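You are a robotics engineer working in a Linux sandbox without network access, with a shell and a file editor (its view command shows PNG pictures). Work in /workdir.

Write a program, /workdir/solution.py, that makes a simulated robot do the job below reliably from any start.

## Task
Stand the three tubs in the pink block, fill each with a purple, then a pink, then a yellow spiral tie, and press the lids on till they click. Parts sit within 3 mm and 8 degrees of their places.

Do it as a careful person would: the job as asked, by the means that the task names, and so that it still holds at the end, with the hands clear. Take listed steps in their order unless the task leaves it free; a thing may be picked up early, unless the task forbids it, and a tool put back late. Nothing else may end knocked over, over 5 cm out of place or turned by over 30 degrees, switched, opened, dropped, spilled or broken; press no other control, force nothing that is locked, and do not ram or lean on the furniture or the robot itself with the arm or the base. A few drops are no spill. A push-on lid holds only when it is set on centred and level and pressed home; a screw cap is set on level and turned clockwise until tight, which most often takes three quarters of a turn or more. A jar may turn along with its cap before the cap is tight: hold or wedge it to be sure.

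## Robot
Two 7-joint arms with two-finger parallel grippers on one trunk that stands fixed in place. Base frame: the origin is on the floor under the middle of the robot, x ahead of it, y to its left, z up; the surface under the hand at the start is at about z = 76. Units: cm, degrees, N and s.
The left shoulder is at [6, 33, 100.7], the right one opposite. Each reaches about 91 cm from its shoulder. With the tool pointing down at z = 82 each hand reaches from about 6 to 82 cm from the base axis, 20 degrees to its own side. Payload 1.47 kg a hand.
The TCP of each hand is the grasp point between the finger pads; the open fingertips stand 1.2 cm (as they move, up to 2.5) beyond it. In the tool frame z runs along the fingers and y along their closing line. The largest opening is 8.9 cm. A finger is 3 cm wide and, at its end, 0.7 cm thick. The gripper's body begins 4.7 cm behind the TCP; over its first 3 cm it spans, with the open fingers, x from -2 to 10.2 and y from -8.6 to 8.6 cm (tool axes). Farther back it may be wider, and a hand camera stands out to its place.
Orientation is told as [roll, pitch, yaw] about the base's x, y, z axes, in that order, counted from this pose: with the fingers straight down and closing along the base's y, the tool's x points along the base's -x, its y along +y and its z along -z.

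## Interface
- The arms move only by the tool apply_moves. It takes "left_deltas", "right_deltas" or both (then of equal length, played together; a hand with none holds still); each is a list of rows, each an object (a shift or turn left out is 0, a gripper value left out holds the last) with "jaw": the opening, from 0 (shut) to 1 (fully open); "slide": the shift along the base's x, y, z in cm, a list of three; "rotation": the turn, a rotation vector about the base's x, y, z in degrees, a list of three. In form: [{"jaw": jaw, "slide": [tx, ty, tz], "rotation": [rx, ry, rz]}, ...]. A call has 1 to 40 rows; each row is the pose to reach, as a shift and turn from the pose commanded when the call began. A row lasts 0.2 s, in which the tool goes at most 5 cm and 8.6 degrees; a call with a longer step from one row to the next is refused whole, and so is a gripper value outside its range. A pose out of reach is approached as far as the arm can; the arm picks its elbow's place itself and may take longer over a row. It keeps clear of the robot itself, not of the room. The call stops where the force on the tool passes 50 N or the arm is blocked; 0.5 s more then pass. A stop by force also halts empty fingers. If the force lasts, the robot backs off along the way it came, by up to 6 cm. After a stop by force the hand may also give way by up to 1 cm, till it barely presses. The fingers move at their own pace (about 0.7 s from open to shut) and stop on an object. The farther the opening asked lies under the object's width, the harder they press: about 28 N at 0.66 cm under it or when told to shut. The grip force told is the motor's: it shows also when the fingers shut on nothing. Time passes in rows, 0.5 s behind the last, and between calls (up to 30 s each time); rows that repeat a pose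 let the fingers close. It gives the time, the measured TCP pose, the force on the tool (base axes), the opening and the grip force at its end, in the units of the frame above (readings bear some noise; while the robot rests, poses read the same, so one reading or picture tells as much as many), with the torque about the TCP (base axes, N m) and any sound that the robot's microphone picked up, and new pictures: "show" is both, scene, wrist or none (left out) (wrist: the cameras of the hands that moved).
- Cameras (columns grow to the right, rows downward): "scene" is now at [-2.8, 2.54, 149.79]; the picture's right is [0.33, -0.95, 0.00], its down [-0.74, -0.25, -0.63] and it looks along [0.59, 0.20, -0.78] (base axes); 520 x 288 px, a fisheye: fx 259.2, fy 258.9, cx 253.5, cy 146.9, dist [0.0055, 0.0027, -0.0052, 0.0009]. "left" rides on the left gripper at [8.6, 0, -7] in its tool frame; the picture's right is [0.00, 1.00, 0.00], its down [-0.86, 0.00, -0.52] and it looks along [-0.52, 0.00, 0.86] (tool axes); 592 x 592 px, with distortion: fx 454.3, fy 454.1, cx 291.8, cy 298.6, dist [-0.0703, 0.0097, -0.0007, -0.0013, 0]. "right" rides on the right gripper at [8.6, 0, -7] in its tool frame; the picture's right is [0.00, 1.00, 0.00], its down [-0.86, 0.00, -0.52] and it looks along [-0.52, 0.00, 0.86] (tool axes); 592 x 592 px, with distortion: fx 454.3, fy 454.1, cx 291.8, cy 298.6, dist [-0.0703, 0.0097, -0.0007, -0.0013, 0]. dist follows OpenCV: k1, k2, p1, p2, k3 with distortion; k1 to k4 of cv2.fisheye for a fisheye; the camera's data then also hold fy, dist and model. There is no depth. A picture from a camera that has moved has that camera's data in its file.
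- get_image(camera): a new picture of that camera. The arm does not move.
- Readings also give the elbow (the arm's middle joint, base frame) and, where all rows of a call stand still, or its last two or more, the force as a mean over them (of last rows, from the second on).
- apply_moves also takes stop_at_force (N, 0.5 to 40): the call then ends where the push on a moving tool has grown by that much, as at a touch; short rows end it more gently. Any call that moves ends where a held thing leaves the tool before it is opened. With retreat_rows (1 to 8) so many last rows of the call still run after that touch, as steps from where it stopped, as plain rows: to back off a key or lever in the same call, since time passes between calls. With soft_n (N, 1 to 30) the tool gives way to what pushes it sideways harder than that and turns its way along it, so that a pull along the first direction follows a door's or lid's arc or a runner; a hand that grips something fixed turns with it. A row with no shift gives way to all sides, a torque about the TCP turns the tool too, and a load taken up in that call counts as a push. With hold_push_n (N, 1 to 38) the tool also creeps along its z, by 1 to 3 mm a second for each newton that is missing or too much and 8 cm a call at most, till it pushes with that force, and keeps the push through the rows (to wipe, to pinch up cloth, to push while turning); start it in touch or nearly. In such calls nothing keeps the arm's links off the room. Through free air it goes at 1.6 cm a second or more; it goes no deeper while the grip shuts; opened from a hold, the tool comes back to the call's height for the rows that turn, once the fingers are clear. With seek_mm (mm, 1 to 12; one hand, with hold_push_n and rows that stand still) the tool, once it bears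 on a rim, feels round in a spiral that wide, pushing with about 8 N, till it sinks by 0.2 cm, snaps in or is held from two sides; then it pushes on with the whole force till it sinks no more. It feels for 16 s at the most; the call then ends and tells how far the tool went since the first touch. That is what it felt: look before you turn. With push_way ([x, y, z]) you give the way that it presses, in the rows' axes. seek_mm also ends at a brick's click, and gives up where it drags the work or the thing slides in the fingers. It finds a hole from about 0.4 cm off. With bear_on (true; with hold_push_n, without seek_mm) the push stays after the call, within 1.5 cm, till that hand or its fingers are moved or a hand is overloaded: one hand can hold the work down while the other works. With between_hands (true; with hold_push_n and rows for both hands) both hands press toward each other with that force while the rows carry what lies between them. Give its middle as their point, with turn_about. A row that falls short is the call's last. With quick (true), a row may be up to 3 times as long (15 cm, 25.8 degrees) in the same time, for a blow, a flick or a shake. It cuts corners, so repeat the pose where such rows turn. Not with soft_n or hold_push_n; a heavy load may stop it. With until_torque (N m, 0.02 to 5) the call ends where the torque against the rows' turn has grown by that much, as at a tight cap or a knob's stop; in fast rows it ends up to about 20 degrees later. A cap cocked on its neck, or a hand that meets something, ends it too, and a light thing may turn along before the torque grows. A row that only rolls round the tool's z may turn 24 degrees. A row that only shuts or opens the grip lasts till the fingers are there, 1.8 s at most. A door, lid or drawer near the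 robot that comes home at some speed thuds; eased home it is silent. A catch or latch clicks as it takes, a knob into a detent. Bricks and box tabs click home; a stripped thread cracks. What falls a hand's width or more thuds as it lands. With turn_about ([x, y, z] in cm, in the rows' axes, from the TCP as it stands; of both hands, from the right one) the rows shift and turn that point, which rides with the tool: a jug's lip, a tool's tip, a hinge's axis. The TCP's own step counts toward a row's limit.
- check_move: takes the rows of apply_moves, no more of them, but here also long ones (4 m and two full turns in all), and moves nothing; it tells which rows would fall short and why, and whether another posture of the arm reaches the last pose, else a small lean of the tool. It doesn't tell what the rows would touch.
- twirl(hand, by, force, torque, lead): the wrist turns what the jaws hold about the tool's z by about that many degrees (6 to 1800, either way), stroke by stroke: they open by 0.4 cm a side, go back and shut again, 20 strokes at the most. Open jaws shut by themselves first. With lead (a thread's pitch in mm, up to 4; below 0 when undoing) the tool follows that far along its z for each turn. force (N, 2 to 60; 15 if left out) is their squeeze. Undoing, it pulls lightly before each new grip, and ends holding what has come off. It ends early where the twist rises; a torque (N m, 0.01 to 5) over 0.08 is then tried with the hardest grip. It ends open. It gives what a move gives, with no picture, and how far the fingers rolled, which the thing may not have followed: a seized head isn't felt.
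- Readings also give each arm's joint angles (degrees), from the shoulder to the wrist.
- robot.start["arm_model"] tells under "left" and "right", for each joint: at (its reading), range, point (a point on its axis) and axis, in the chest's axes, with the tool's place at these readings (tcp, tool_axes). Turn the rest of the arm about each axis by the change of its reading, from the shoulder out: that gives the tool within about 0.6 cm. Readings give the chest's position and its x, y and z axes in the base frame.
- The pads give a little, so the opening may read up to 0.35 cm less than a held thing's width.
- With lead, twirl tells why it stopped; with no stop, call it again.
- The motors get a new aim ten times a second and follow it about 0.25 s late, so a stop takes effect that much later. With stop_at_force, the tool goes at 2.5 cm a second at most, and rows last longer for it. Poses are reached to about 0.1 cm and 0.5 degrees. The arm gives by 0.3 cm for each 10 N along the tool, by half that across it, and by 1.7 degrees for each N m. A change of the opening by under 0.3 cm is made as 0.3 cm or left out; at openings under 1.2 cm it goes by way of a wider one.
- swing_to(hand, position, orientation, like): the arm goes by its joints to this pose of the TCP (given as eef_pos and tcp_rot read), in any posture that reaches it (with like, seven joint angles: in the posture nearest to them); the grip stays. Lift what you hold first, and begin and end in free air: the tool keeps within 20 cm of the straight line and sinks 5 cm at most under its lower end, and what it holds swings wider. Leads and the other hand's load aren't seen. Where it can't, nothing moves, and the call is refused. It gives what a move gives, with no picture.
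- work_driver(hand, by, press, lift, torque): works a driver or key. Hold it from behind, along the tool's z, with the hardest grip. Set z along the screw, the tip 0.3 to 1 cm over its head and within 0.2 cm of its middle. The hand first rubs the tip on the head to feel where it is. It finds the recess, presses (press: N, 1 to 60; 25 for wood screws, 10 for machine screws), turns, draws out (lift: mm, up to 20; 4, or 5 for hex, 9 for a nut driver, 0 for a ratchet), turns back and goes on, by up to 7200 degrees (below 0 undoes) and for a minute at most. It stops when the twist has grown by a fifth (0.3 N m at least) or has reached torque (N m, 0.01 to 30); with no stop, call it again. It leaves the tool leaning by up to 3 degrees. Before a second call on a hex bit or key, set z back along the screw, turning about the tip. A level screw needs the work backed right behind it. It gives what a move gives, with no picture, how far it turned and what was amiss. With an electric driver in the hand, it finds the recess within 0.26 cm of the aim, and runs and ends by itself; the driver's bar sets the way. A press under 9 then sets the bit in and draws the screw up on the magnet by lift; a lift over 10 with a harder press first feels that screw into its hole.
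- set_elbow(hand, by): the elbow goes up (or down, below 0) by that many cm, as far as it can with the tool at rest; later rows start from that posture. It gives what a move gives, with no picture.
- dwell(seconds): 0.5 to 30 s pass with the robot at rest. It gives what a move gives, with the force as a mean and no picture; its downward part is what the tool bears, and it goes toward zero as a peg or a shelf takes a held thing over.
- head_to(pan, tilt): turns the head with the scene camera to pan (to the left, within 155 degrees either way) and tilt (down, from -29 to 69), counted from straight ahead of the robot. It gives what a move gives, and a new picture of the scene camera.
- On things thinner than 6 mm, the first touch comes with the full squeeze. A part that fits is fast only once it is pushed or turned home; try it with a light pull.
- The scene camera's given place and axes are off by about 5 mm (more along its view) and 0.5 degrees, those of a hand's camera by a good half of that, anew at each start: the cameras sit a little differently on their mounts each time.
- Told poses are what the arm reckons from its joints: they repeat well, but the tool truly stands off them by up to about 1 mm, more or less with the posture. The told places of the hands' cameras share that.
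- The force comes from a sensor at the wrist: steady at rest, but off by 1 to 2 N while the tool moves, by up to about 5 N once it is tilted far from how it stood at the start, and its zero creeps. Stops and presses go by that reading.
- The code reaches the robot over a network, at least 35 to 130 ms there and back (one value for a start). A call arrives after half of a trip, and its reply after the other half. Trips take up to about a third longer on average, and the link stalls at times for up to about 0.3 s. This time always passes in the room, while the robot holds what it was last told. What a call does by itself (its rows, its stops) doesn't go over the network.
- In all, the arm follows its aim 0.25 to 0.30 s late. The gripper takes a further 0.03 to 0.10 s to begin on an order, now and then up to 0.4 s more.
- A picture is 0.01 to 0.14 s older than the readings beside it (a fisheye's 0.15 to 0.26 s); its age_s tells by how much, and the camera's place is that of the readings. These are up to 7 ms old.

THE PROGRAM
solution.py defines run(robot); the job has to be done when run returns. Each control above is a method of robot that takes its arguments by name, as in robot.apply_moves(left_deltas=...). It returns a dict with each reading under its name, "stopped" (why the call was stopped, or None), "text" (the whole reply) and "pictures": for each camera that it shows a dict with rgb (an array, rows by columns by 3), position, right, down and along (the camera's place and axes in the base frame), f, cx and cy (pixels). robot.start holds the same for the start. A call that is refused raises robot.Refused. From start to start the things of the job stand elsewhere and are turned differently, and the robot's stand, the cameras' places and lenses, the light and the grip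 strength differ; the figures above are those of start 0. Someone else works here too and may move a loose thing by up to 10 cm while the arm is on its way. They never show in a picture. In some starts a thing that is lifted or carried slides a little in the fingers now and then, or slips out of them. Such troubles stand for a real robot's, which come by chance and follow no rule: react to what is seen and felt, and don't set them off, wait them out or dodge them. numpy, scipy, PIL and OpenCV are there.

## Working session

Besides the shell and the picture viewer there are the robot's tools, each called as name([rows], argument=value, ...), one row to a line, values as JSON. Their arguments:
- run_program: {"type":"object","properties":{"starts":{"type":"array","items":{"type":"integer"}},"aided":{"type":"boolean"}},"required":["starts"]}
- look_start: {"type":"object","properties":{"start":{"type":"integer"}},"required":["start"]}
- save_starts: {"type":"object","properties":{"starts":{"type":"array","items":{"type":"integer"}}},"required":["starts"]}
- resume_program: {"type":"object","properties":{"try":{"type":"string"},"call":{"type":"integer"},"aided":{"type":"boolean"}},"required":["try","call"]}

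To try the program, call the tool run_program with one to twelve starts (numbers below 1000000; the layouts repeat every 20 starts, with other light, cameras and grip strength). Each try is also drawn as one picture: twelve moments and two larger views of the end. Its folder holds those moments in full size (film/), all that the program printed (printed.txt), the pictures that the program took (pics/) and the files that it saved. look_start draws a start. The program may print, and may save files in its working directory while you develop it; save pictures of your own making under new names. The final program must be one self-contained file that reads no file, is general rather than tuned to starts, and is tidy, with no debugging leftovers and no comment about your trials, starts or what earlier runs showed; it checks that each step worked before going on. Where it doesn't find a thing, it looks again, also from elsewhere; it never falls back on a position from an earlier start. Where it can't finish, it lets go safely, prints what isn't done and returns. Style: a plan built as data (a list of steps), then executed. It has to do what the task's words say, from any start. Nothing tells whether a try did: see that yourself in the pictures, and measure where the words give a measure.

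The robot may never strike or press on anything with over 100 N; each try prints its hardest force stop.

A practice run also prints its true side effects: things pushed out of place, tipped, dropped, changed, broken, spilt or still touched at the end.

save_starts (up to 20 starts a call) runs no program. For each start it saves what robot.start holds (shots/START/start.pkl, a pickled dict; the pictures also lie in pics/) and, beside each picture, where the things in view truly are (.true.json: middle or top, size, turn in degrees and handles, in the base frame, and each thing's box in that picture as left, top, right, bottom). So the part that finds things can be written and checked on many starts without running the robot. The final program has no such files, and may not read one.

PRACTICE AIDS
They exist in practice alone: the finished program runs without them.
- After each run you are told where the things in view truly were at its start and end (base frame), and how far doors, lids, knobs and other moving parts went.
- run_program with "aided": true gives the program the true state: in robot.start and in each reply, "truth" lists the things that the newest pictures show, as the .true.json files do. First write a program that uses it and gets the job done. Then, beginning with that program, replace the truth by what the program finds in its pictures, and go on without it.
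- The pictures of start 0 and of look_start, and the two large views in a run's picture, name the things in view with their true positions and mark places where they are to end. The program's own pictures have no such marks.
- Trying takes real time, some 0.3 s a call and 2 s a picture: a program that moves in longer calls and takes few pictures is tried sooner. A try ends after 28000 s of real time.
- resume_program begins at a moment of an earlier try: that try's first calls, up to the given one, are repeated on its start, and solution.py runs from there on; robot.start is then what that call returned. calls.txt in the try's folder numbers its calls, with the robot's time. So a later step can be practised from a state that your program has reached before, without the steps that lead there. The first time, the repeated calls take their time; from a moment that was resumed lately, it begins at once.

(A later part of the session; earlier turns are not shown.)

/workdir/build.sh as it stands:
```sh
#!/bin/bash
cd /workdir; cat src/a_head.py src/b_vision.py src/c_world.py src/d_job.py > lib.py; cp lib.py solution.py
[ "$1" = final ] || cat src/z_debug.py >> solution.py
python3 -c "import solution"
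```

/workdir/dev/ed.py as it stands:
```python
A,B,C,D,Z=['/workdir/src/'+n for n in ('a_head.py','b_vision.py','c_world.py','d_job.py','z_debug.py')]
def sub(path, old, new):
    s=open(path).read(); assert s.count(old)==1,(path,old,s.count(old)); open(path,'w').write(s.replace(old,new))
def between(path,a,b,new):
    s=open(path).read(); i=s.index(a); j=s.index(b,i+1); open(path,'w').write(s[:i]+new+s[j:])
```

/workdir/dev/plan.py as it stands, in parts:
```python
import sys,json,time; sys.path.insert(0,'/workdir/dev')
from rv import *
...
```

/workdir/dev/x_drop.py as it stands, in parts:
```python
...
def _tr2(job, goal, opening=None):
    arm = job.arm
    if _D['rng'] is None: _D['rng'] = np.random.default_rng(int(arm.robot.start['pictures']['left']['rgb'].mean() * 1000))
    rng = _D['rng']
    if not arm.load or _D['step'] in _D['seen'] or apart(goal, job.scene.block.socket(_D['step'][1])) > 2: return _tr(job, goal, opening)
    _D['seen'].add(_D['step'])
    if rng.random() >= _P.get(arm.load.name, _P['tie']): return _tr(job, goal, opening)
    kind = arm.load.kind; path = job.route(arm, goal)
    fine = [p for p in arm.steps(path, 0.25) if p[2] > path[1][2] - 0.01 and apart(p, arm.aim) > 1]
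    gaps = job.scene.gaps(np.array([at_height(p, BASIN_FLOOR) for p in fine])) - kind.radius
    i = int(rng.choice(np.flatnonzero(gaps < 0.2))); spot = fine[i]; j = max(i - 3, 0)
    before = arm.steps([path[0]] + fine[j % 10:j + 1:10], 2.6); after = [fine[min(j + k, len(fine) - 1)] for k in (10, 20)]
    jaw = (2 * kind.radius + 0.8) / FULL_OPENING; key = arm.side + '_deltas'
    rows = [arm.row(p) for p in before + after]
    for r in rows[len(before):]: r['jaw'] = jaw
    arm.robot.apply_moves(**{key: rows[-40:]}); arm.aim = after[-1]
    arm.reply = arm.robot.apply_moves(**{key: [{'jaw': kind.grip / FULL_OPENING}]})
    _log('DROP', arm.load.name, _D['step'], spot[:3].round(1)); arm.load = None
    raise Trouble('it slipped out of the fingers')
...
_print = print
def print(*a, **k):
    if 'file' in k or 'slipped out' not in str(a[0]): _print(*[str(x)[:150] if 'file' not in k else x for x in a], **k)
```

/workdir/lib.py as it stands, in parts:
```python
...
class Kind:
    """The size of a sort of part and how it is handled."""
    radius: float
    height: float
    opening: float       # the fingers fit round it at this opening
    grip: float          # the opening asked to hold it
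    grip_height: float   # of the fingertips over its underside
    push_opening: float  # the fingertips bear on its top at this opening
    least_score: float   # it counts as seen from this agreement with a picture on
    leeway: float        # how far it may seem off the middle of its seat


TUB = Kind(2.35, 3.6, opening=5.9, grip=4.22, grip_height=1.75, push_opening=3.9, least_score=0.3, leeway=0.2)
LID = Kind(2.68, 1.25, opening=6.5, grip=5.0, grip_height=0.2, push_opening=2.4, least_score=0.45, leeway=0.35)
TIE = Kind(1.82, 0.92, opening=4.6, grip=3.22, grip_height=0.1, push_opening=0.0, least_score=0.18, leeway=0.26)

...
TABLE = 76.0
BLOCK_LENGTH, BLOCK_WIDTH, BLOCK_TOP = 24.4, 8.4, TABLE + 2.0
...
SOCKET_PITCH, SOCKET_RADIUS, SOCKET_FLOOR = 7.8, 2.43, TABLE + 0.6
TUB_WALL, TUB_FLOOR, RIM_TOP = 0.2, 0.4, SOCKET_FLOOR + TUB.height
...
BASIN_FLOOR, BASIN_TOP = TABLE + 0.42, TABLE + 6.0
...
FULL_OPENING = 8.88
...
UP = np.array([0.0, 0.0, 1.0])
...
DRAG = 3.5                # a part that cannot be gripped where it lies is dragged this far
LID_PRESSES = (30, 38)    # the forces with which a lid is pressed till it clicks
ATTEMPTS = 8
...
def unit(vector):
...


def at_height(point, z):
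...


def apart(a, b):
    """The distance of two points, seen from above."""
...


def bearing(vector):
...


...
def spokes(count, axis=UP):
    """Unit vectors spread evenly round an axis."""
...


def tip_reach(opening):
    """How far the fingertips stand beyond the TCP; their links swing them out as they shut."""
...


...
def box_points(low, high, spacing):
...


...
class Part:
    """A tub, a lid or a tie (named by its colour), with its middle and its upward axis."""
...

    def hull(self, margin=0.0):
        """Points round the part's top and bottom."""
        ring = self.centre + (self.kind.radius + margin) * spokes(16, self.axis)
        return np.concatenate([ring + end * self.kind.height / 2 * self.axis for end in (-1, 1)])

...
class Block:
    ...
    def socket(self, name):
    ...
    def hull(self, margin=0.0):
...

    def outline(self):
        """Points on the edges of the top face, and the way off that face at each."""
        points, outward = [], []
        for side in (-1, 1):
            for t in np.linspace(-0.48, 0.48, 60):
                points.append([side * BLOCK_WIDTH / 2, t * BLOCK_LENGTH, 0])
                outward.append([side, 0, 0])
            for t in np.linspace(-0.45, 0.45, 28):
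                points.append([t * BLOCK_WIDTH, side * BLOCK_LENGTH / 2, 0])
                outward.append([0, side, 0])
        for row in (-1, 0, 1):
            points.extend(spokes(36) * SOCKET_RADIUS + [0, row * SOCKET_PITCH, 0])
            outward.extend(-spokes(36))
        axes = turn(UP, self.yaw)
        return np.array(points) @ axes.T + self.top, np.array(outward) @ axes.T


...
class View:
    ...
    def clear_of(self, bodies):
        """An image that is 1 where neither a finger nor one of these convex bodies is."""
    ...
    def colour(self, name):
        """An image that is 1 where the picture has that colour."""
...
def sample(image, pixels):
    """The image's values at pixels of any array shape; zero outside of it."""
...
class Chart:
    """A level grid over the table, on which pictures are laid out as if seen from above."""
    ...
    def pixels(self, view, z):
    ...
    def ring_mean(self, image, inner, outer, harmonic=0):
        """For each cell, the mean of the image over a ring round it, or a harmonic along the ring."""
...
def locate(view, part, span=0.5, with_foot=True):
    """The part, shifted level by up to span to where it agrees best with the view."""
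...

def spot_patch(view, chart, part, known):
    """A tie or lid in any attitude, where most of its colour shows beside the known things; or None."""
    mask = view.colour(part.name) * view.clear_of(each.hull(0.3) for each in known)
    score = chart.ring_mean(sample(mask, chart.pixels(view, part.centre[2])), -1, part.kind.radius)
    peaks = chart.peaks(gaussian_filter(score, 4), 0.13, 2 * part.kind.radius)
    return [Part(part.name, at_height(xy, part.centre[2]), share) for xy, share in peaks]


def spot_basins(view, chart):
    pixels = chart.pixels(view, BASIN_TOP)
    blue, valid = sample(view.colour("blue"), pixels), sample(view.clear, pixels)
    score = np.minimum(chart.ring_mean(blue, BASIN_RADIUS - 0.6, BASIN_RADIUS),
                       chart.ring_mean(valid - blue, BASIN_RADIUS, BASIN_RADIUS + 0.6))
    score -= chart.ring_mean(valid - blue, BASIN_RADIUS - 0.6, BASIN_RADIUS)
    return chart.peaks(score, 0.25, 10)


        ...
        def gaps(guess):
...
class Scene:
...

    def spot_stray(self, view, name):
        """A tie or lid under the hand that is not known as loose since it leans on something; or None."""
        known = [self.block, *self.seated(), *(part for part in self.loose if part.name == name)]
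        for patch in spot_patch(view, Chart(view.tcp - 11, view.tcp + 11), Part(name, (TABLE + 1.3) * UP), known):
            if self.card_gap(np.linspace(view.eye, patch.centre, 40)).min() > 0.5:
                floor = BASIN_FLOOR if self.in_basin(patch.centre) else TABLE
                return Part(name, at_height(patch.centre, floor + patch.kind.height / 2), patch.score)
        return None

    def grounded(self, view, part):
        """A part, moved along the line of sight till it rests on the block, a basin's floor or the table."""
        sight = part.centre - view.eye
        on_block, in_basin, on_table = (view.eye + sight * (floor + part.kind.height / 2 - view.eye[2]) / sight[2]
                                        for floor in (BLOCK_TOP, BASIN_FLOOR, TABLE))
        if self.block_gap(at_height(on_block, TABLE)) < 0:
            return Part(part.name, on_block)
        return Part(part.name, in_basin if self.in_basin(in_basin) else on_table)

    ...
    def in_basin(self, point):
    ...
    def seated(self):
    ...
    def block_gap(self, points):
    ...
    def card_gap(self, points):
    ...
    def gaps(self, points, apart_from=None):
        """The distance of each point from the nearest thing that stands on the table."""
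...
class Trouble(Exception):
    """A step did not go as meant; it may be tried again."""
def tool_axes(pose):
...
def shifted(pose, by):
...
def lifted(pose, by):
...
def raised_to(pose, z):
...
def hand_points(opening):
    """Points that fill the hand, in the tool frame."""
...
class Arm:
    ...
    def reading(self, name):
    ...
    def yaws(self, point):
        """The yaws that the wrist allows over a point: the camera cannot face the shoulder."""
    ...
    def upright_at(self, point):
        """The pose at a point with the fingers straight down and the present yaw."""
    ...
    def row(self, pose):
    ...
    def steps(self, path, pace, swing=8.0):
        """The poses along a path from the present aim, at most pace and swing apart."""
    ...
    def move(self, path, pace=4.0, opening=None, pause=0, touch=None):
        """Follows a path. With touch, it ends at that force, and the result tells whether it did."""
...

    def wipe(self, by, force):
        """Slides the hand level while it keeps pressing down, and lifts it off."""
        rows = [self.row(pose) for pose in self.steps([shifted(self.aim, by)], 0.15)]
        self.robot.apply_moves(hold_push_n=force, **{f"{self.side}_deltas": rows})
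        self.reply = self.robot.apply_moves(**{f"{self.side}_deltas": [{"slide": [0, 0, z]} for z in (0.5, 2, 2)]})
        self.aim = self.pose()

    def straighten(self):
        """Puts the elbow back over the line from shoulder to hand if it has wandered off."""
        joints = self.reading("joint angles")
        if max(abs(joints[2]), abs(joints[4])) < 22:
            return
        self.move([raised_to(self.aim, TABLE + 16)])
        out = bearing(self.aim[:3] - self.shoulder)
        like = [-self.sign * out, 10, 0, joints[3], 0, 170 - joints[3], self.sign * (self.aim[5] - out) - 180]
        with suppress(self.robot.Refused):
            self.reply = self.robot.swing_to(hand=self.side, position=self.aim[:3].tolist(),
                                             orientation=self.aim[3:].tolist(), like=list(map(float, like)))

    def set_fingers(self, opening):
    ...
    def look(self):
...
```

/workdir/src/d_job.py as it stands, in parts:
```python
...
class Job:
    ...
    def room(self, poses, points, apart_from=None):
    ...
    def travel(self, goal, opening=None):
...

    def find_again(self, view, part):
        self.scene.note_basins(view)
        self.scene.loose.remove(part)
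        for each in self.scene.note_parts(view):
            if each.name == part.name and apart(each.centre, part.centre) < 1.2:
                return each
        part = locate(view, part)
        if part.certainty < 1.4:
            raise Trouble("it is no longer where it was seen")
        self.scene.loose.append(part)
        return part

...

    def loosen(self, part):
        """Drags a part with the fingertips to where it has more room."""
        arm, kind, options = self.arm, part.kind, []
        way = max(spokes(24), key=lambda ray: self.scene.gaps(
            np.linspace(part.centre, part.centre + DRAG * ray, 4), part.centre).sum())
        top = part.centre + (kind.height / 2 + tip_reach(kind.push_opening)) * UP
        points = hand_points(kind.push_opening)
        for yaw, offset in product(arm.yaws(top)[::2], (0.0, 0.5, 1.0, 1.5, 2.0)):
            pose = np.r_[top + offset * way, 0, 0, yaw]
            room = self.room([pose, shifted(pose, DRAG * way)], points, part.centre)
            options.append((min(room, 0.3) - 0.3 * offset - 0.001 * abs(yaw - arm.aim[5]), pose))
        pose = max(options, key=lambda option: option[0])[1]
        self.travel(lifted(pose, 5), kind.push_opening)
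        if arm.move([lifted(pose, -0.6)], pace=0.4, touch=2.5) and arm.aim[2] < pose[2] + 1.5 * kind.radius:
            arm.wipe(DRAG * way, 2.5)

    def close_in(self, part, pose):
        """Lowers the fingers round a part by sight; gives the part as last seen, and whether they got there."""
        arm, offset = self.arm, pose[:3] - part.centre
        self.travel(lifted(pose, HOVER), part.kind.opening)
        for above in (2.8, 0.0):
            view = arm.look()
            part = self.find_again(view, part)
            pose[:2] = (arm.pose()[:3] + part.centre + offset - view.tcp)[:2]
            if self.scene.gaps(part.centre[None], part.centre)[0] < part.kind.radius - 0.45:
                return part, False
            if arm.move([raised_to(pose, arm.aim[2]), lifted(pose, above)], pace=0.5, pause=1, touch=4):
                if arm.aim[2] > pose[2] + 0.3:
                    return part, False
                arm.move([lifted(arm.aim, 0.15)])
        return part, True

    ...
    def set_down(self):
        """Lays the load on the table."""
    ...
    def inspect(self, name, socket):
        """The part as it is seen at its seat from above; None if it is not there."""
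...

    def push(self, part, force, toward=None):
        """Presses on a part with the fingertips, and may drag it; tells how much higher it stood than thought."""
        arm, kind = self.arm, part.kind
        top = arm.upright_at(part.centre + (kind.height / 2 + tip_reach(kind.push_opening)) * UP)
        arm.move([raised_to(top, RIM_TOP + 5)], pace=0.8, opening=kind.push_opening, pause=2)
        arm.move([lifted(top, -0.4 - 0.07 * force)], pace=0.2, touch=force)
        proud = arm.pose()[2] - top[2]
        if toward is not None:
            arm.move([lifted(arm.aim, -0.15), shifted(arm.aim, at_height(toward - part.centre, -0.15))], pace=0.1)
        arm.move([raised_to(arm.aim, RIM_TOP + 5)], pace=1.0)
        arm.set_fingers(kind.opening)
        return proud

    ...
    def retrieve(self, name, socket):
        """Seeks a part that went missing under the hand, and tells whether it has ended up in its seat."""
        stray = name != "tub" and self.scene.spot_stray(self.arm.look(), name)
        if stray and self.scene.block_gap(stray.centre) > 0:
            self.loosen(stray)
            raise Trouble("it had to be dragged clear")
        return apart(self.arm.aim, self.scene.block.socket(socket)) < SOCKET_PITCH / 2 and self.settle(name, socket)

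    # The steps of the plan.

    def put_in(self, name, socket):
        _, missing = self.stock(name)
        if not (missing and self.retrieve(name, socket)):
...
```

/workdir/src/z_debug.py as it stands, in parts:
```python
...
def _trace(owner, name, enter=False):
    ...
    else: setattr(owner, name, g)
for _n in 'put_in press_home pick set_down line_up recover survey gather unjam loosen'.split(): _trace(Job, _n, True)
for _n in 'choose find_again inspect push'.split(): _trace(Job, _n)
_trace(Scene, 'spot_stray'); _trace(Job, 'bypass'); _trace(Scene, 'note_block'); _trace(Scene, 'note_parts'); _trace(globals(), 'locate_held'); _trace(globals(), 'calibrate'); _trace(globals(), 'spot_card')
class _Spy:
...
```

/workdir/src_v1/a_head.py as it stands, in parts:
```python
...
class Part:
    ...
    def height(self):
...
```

View /tmp/m.png

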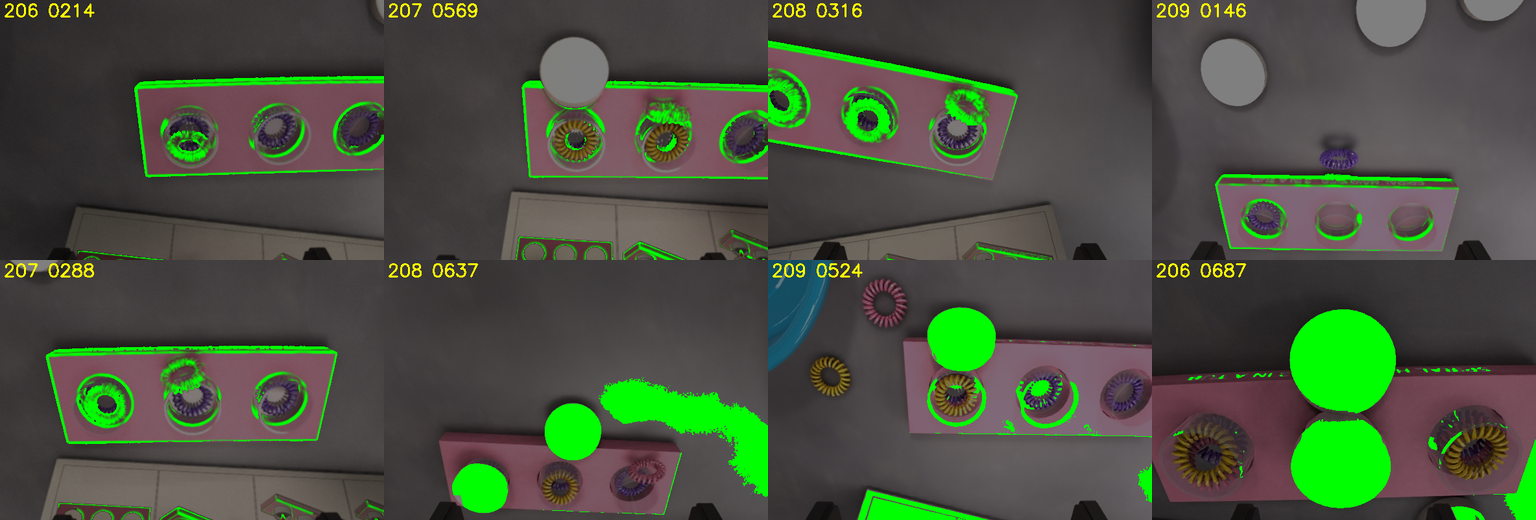

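```bash
cd /workdir && python3 - <<'EOF'
import sys; sys.path.insert(0,'/workdir/dev')
from ed import *
sub(A,'''    leeway: float        # how far it may seem off the middle of its seat
''','')
for x in (', leeway=0.2)',', leeway=0.35)',', leeway=0.26)'): sub(A,x,')')
between(A,'''    def hull(self, margin=0.0):
        half =''','    def outline(self):','')
sub(A,'''LID_PRESSES =''','''TIE_RUBS = (4, 8, 12)      # the forces with which a tie that is askew in its tub is rubbed down
LID_PRESSES ='''.replace('12)      #','12)     #'))
between(B,'def spot_patch(','def spot_basins(','''def spot_patches(views, chart, name, hidden):
    """Ties or lids in any attitude: where all views show their colour beside the hidden bodies."""
    masks = [gaussian_filter(view.colour(name) * view.clear_of(hidden), 2) for view in views]
    radius, patches = (LID if name == "lid" else TIE).radius, []
    for z in np.arange(TABLE + 0.5, BASIN_TOP + 1, 0.25):
        shared = np.min([sample(mask, chart.pixels(view, z)) for mask, view in zip(masks, views)], 0)
        score = chart.ring_mean(shared, -1, radius) - 1.5 * chart.ring_mean(shared, radius + 0.3, radius + 1)
        peaks = chart.peaks(gaussian_filter(score, 3), 0.35 if name == "lid" else 0.09, radius)
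        patches += [Part(name, at_height(xy, z), share) for xy, share in peaks]
    return patches


''')
between(C,'    def spot_stray(','    def grounded(','''    def spot_stray(self, views, name):
        """A tie or lid under the hand that is neither loose nor fitted as far as is known; or None."""
        hidden = [part.hull(0.3) for part in self.loose + self.seated() if part.name == name]
        if name == "pink":
            for point in self.block.outline()[0]:
                depth = BLOCK_TOP - TABLE if self.block_gap(at_height(point, TABLE)) > -0.1 else 0
                hidden.append(point + box_points((-0.3, -0.3, -depth), (0.3, 0.3, 0), 2))
        middle = np.mean([view.tcp for view in views], 0)
        patches = [patch for patch in spot_patches(views, Chart(middle - 13, middle + 13), name, hidden)
                   if self.card_gap(np.linspace(views[0].eye, patch.centre, 40)).min() > 0.5]
        return max(patches, key=lambda patch: patch.score, default=None)

''')
between(C,'    def wipe(','    def straighten(','''    def wipe(self, shifts, force):
        """Slides the hand through level shifts while it keeps pressing down, and lifts it off."""
        rows = [self.row(pose) for pose in self.steps([shifted(self.aim, by) for by in shifts], 0.2)]
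        self.robot.apply_moves(hold_push_n=force, **{f"{self.side}_deltas": rows})
        self.reply = self.robot.apply_moves(**{f"{self.side}_deltas": [{"slide": [0, 0, z]} for z in (0.5, 2, 2)]})
        self.aim = self.pose()

''')
sub(D,'''        part = locate(view, part)
        if part.certainty < 1.4:
            raise Trouble("it is no longer where it was seen")
        self.scene.loose.append(part)
''','''        sighting = locate(view, part)
        if sighting.certainty > 1.4:
            part = sighting
        elif self.scene.gaps(np.linspace(view.eye, part.centre + 4 * UP, 30)).min() > 1.5:
            raise Trouble("it is no longer where it was seen")
        self.scene.loose.append(part)
'''.replace('np.linspace(view.eye, part.centre + 4 * UP, 30)','part.centre + np.outer(range(4, 10), unit(view.eye - part.centre))'))
sub(D,'''    def find_again(self, view, part):
''','''    def find_again(self, view, part):
        """A part as a closer view shows it, or as it was if something stands in the line of sight."""
''')
between(D,'    def loosen(','    def close_in(','''    def stance(self, part, tips, openings):
        """The way from a part to more room, and a pose on that side of it with the fingertips at that height."""
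        low, options = at_height(part.centre, tips - 0.5), []
        way = max(spokes(36), key=lambda ray: self.scene.gaps(np.linspace(low, low + DRAG * ray, 4), low).sum())
        middle = at_height(part.centre, tips + tip_reach(min(openings)))
        points = np.concatenate([hand_points(opening) for opening in openings])
        for yaw, offset in product(self.arm.yaws(middle), np.arange(0, 1.8, 0.25)):
            pose = np.r_[middle + offset * way, 0, 0, yaw]
            merit = 3 * min(self.room([pose], points, middle), 0.15) - 0.4 * offset
            options.append((merit - 0.01 * abs((yaw - bearing(way) + 90) % 180 - 90) - 0.001 * abs(yaw), pose))
        return way, max(options, key=lambda option: option[0])[1]

    def loosen(self, part):
        """Drags a part with the fingertips to where it has more room."""
        arm, kind = self.arm, part.kind
        way, pose = self.stance(part, part.underside + kind.height, [kind.push_opening])
        self.travel(lifted(pose, 5), kind.push_opening)
        if arm.move([lifted(pose, -0.6)], pace=0.4, touch=2.5) and arm.aim[2] < pose[2] + 2:
            arm.wipe([DRAG * way], 2.5)

    def salvage(self, part):
        """Grips a part that lies askew across its slope, if it is there, and lays it on the table."""
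        arm, kind = self.arm, part.kind
        floor = BASIN_FLOOR if self.scene.in_basin(part.centre) else TABLE
        _, pose = self.stance(part, max(part.centre[2] - 1, floor + 0.2), [kind.grip, kind.opening + 0.8])
        self.travel(lifted(pose, 5), kind.opening + 0.8)
        if arm.move([pose], pace=0.4, touch=3):
            arm.move([lifted(arm.aim, 0.15)])
        arm.set_fingers(kind.grip)
        if arm.reading("opening") > kind.grip + 0.15:
            arm.load = Part(part.name, (tip_reach(kind.grip) + kind.grip_height - kind.height / 2) * UP)
            arm.move([lifted(arm.aim, 3)], pace=0.4)
            self.set_down()
        else:
            arm.set_fingers(kind.opening)

''')
between(D,'    def push(','    # The steps of the plan.','''    def push(self, part, force, rub=False):
        """Presses on a part with the fingertips, and may rub it; tells how much higher it stood than thought."""
        arm, kind = self.arm, part.kind
        top = arm.upright_at(part.centre + (kind.height / 2 + tip_reach(kind.push_opening)) * UP)
        arm.move([raised_to(top, RIM_TOP + 5)], pace=0.8, opening=kind.push_opening, pause=2)
        arm.move([lifted(top, -0.4 - 0.07 * force)], pace=0.3, touch=force)
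        proud = arm.pose()[2] - top[2]
        if rub:
            arm.wipe([*0.4 * spokes(8), *0.4 * spokes(8), np.zeros(3)], force)
        arm.move([raised_to(arm.aim, RIM_TOP + 5)], pace=1.0)
        arm.set_fingers(kind.opening)
        return proud

    def settle(self, name, socket):
        """Tells whether a part sits in its seat. If it is askew, a tie is rubbed down, a tub or lid taken off."""
        part, seat = self.inspect(name, socket), self.scene.seat(name, socket)
        seen = part is not None and apart(part.centre, seat.centre) < 0.25
        proud = float(not seen) if seat.kind is TUB else self.push(seat, 3)
        for force in TIE_RUBS:
            if seat.kind is TIE and proud > 0.4:
                self.push(seat, force, rub=True)
                proud = self.push(seat, 3)
        if proud > 0.4 and seat.kind is TIE:
            raise Trouble("it lies askew in the tub")
        if proud > 0.4:
            self.salvage(Part(name, seat.centre + UP))
        return (-0.4 if seen else -0.12) < proud <= 0.4

    def retrieve(self, name, socket):
        """Seeks a part that went missing under the hand, and tells whether it has ended up in its seat."""
        arm, views = self.arm, []
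        place, seat = arm.aim, self.scene.block.socket(socket)
        if name != "tub":
            for side in (-3, 3):
                self.travel(shifted(raised_to(place, TABLE + 20), tool_axes(place) @ [2, side, 0]), FULL_OPENING)
                views.append(arm.look())
            stray = self.scene.spot_stray(views, name)
            if stray and apart(stray.centre, seat) > 1.2:
                self.salvage(stray)
                raise Trouble("it lay askew")
            place = stray.centre if stray else place
        return apart(place, seat) < SOCKET_PITCH - 1 and self.settle(name, socket)

''')
sub(Z,"gather unjam loosen'","salvage loosen'")
sub(Z," _trace(Job, 'bypass');"," _trace(Job, 'stance');")
sub('/workdir/dev/x_drop.py',"arm.steps(path, 0.25)","arm.steps(path, 0.25, 0.8)")
EOF
./build.sh; grep -n "" runs/015_start206/calls.txt | sed -n '208,216p' | cut -c1-120
```

```text
208:208 322.5 s apply_moves
209:209 328.3 s apply_moves
210:210 329.3 s apply_moves
211:211 330.1 s apply_moves
212:212 331.3 s apply_moves
213:213 331.3 s get_image
214:214 332.3 s get_image
215:215 334.4 s apply_moves
216:216 334.4 s get_image
```

```bash
cd /workdir && python3 - <<'EOF'
import sys; sys.path.insert(0,'/workdir/dev')
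from ed import *
sub(D,'''        if arm.reading("opening") > kind.grip + 0.15:
''','''        if kind.grip + 0.15 < arm.reading("opening") < 2 * kind.radius + 0.3:
''')
sub('/workdir/dev/x_drop.py',"""    if 'file' in k or 'slipped out' not in str(a[0]): _print(""","""    if 'file' in k or ':' not in str(a[0])[12:]: _print(""")
EOF
./build.sh && cat dev/x_drop.py >> solution.py && python3 -c "import solution"; python3 -m pyflakes lib.py 2>&1 | head
```

```text
python3.13: No module named pyflakes
```

run_program(starts=[210,211,212,213,214], aided=true)

```text
start 210: the program ran to its end; ended at 1107 s after 691 calls; force stops 0; side effects: none; picture: runs/016_start210/film.png
truly, at the start (base frame, cm): counter display block middle [59.4, 21.4, 77.0], turned -106.0 degrees; tie tub middle [41.9, 16.1, 77.8], turned -122.0 degrees; spiral hair tie middle [43.8, 48.1, 76.9], turned 99.0 degrees; spiral hair tie middle [43.8, -4.7, 76.9], turned 105.0 degrees; tie tub middle [63.4, 41.3, 77.8], turned 23.0 degrees; spiral hair tie middle [33.8, -9.4, 76.9], turned 128.0 degrees; spiral hair tie middle [44.6, -11.5, 76.9], turned 162.0 degrees; tie tub middle [61.5, 1.6, 77.8], turned 108.0 degrees; spiral hair tie middle [46.3, 54.4, 76.9], turned 179.0 degrees; spiral hair tie middle [38.4, -14.4, 76.9], turned -175.0 degrees; spiral hair tie middle [37.1, -3.4, 76.9], turned -158.0 degrees; tub lid middle [33.7, 28.7, 76.6], turned 115.0 degrees; tub lid middle [46.1, 33.4, 76.6], turned -60.0 degrees; tub lid middle [32.6, 9.0, 76.6], turned 149.0 degrees; second spiral tie basin middle [39.5, -8.7, 79.0], turned -92.0 degrees; first spiral tie basin middle [40.7, 53.0, 79.0], turned -81.0 degrees
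truly, at the end (base frame, cm): counter display block middle [59.5, 21.3, 77.0], turned -107.0 degrees; tie tub middle [59.6, 21.2, 78.4], turned -109.0 degrees; tie tub middle [61.8, 28.6, 78.4], turned 10.0 degrees; tub lid middle [59.6, 21.2, 80.0], turned -56.0 degrees; tub lid middle [61.8, 28.6, 80.1], turned 113.0 degrees; tub lid middle [57.3, 13.8, 80.0], turned -8.0 degrees; first spiral tie basin middle [40.7, 53.0, 79.0], turned -81.0 degrees
All three tubs are filled and closed.

start 211: the program ran to its end; ended at 992 s after 642 calls; force stops 0; side effects: none; picture: runs/016_start211/film.png
truly, at the start (base frame, cm): counter display block middle [53.1, 12.4, 77.0], turned -93.0 degrees; tie tub middle [37.9, 19.2, 77.8], turned -178.0 degrees; spiral hair tie middle [38.8, 38.2, 76.9], turned 95.0 degrees; spiral hair tie middle [39.3, -14.1, 76.9], turned 110.0 degrees; spiral hair tie middle [36.9, 49.1, 76.9], turned 129.0 degrees; tie tub middle [55.0, 35.3, 77.8], turned 134.0 degrees; spiral hair tie middle [29.7, -19.5, 76.9], turned 133.0 degrees; spiral hair tie middle [32.1, 39.1, 76.9], turned 152.0 degrees; spiral hair tie middle [40.7, -20.7, 76.9], turned 167.0 degrees; tie tub middle [42.3, -0.8, 77.8], turned 21.0 degrees; spiral hair tie middle [34.7, -24.1, 76.9], turned -170.0 degrees; spiral hair tie middle [32.5, -13.3, 76.9], turned -153.0 degrees; tub lid middle [26.5, 22.3, 76.6], turned 141.0 degrees; tub lid middle [25.4, 13.4, 76.6], turned 104.0 degrees; tub lid middle [33.7, 2.6, 76.6], turned 105.0 degrees; second spiral tie basin middle [35.4, -18.3, 79.0], turned -87.0 degrees
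truly, at the end (base frame, cm): counter display block middle [53.4, 12.3, 77.0], turned -93.0 degrees; tie tub middle [53.4, 12.4, 78.4], turned 178.0 degrees; spiral hair tie middle [53.4, 12.4, 77.5], turned -20.0 degrees; tie tub middle [53.9, 20.2, 78.4], turned 117.0 degrees; spiral hair tie middle [53.7, 20.2, 77.5], turned -13.0 degrees; tub lid middle [53.9, 20.2, 80.0], turned 132.0 degrees; tub lid middle [52.9, 4.4, 80.0], turned 106.0 degrees; tub lid middle [53.4, 12.4, 80.0], turned 110.0 degrees; first spiral tie basin middle [36.1, 43.3, 79.0], turned -85.0 degrees; spiral hair tie middle [30.9, 45.9, 76.9], turned 95.0 degrees
All three tubs are filled and closed.

start 212: the program ran to its end; ended at 1253 s after 785 calls; force stops 0; side effects: none; picture: runs/016_start212/film.png
truly, at the start (base frame, cm): counter display block middle [58.2, 14.4, 77.0], turned -80.0 degrees; tie tub middle [44.1, 17.4, 77.8], turned -13.0 degrees; spiral hair tie middle [47.3, 40.3, 76.9], turned 87.0 degrees; spiral hair tie middle [45.9, -10.4, 76.9], turned 107.0 degrees; tie tub middle [63.4, -3.5, 77.8], turned -174.0 degrees; spiral hair tie middle [36.1, -15.4, 76.9], turned 130.0 degrees; spiral hair tie middle [47.0, -17.1, 76.9], turned 164.0 degrees; tie tub middle [44.7, 9.9, 77.8], turned -173.0 degrees; spiral hair tie middle [51.2, 45.9, 76.9], turned 167.0 degrees; spiral hair tie middle [40.9, -20.2, 76.9], turned -173.0 degrees; spiral hair tie middle [39.2, -9.3, 76.9], turned -156.0 degrees; tub lid middle [35.7, 27.0, 76.6], turned -62.0 degrees; tub lid middle [30.8, 15.5, 76.6], turned 111.0 degrees; tub lid middle [33.5, 2.4, 76.6], turned 81.0 degrees; second spiral tie basin middle [41.8, -14.5, 79.0], turned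 -90.0 degrees; first spiral tie basin middle [45.4, 45.8, 79.0], turned -93.0 degrees
truly, at the end (base frame, cm): 
Not done: set a lid on the right tub; press the right lid home; set a lid on the middle tub; press the middle lid home; set a lid on the left tub; pre

start 213: the program ran to its end; ended at 1447 s after 913 calls; force stops 0; side effects: none; picture: runs/016_start213/film.png
truly, at the start (base frame, cm): counter display block middle [53.4, 18.9, 77.0], turned -73.0 degrees; tie tub middle [36.0, 25.2, 77.8], turned -90.0 degrees; spiral hair tie middle [41.3, -11.2, 76.9], turned 106.0 degrees; tie tub middle [38.4, 16.1, 77.8], turned -89.0 degrees; spiral hair tie middle [31.4, -16.1, 76.9], turned 129.0 degrees; spiral hair tie middle [42.3, -17.9, 76.9], turned 163.0 degrees; tie tub middle [55.3, -4.1, 77.8], turned 27.0 degrees; spiral hair tie middle [49.7, 49.3, 76.9], turned 170.0 degrees; spiral hair tie middle [36.2, -21.0, 76.9], turned -174.0 degrees; spiral hair tie middle [34.6, -10.0, 76.9], turned -157.0 degrees; tub lid middle [25.8, 30.2, 76.6], turned -130.0 degrees; tub lid middle [29.2, 15.6, 76.6], turned 103.0 degrees; tub lid middle [29.9, 7.2, 76.6], turned 87.0 degrees; second spiral tie basin middle [37.2, -15.2, 79.0], turned -91.0 degrees; leaflet middle [75.8, 12.2, 89.3], turned -84.0 degrees; first spiral tie basin middle [43.9, 48.8, 79.0], turned -90.0 degrees
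truly, at the end (base frame, cm): counter display block middle [53.4, 18.8, 77.0], turned -73.0 degrees; tie tub middle [51.2, 26.2, 78.4], turned -86.0 degrees; spiral hair tie middle [55.8, 11.2, 78.4], turned 75.0 degrees; spiral hair tie middle [51.2, 26.3, 79.3], turned -167.0 degrees; tie tub middle [53.4, 18.8, 78.4], turned -90.0 degrees; spiral hair tie middle [55.8, 11.4, 77.5], turned 78.0 degrees; spiral hair tie middle [51.1, 26.3, 78.4], turned 132.0 degrees; tie tub middle [55.7, 11.3, 78.4], turned 29.0 degrees; spiral hair tie middle [51.0, 26.2, 77.5], turned -153.0 degrees; spiral hair tie middle [55.8, 11.3, 79.3], turned 113.0 degrees; tub lid middle [25.8, 30.2, 76.6], turned -130.0 degrees; tub lid middle [53.4, 18.8, 80.0], turned 103.0 degrees; tub lid middle [42.2, 15.3, 76.6], turned 117.0 degrees; first spiral tie basin middle [43.8, 49.1, 79.0], turned -90.0 degrees; spiral hair tie middle [38.9, 52.1, 76.9], turned 90.0 degrees
Not done: set a lid on the right tub; press the right lid home; set a lid on the left tub; press the left lid home

start 214: the program ran to its end; ended at 1108 s after 709 calls; force stops 0; side effects: none; picture: runs/016_start214/film.png
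truly, at the start (base frame, cm): counter display block middle [63.7, 15.7, 77.0], turned -91.0 degrees; tie tub middle [47.6, 24.2, 77.8], turned -63.0 degrees; spiral hair tie middle [61.1, 42.5, 76.9], turned 89.0 degrees; spiral hair tie middle [58.8, -13.3, 76.9], turned 109.0 degrees; spiral hair tie middle [60.4, 53.5, 76.9], turned 123.0 degrees; tie tub middle [47.9, 16.6, 77.8], turned 73.0 degrees; spiral hair tie middle [49.2, -18.7, 76.9], turned 132.0 degrees; spiral hair tie middle [54.4, 44.2, 76.9], turned 146.0 degrees; spiral hair tie middle [60.2, -20.0, 76.9], turned 166.0 degrees; tie tub middle [52.8, 6.3, 77.8], turned -119.0 degrees; spiral hair tie middle [64.7, 48.2, 76.9], turned 169.0 degrees; spiral hair tie middle [54.2, -23.4, 76.9], turned -171.0 degrees; spiral hair tie middle [52.1, -12.5, 76.9], turned -154.0 degrees; tub lid middle [39.3, 35.8, 76.6], turned 158.0 degrees; tub lid middle [35.4, 18.2, 76.6], turned 101.0 degrees; tub lid middle [35.6, 0.6, 76.6], turned 90.0 degrees
truly, at the end (base frame, cm): counter display block middle [64.1, 15.4, 77.0], turned -90.0 degrees; tie tub middle [64.2, 23.1, 78.4], turned -65.0 degrees; spiral hair tie middle [63.9, 15.5, 77.5], turned -20.0 degrees; tie tub middle [64.0, 15.4, 78.4], turned 38.0 degrees; tub lid middle [64.2, 23.1, 80.0], turned 139.0 degrees; tub lid middle [64.0, 15.4, 80.0], turned 102.0 degrees; tub lid middle [64.1, 7.6, 80.0], turned 106.0 degrees; spiral hair tie middle [54.0, 51.0, 76.9], turned 89.0 degrees; first spiral tie basin middle [58.9, 47.9, 79.0], turned -91.0 degrees
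All three tubs are filled and closed.
```

```bash
cd /workdir && ls && ls runs | tail -20 && cat build.sh && cat dev/lg.sh && wc -l src/*.py
```

```text
base.py
build.sh
dev
lib.py
mont.py
pics
runs
shots
solution.py
src
src_v1
src_v2
start0
truth.py
vis.py
013_start15
013_start16
013_start17
013_start18
013_start19
014_start200
014_start201
014_start202
014_start203
014_start204
014_start205
015_start206
015_start207
015_start208
015_start209
016_start210
016_start211
016_start212
016_start213
016_start214
#!/bin/bash
cd /workdir; cat src/a_head.py src/b_vision.py src/c_world.py src/d_job.py > lib.py; cp lib.py solution.py
[ "$1" = final ] || cat src/z_debug.py >> solution.py
python3 -c "import solution"
#!/bin/bash
# lg.sh RUN FROM TO [regex]
awk -F'[][ ]' -v a=$2 -v b=$3 '$2>=a && $2<=b' /workdir/runs/$1/log.txt | grep -E "${4:-.}" | sed 's/ q \[[^]]*\]//; s/stopped in row.*/STOP/; s/  */ /g' | cut -c1-${W:-170}
  200 src/a_head.py
  394 src/b_vision.py
  286 src/c_world.py
  432 src/d_job.py
   65 src/z_debug.py
 1377 total
```

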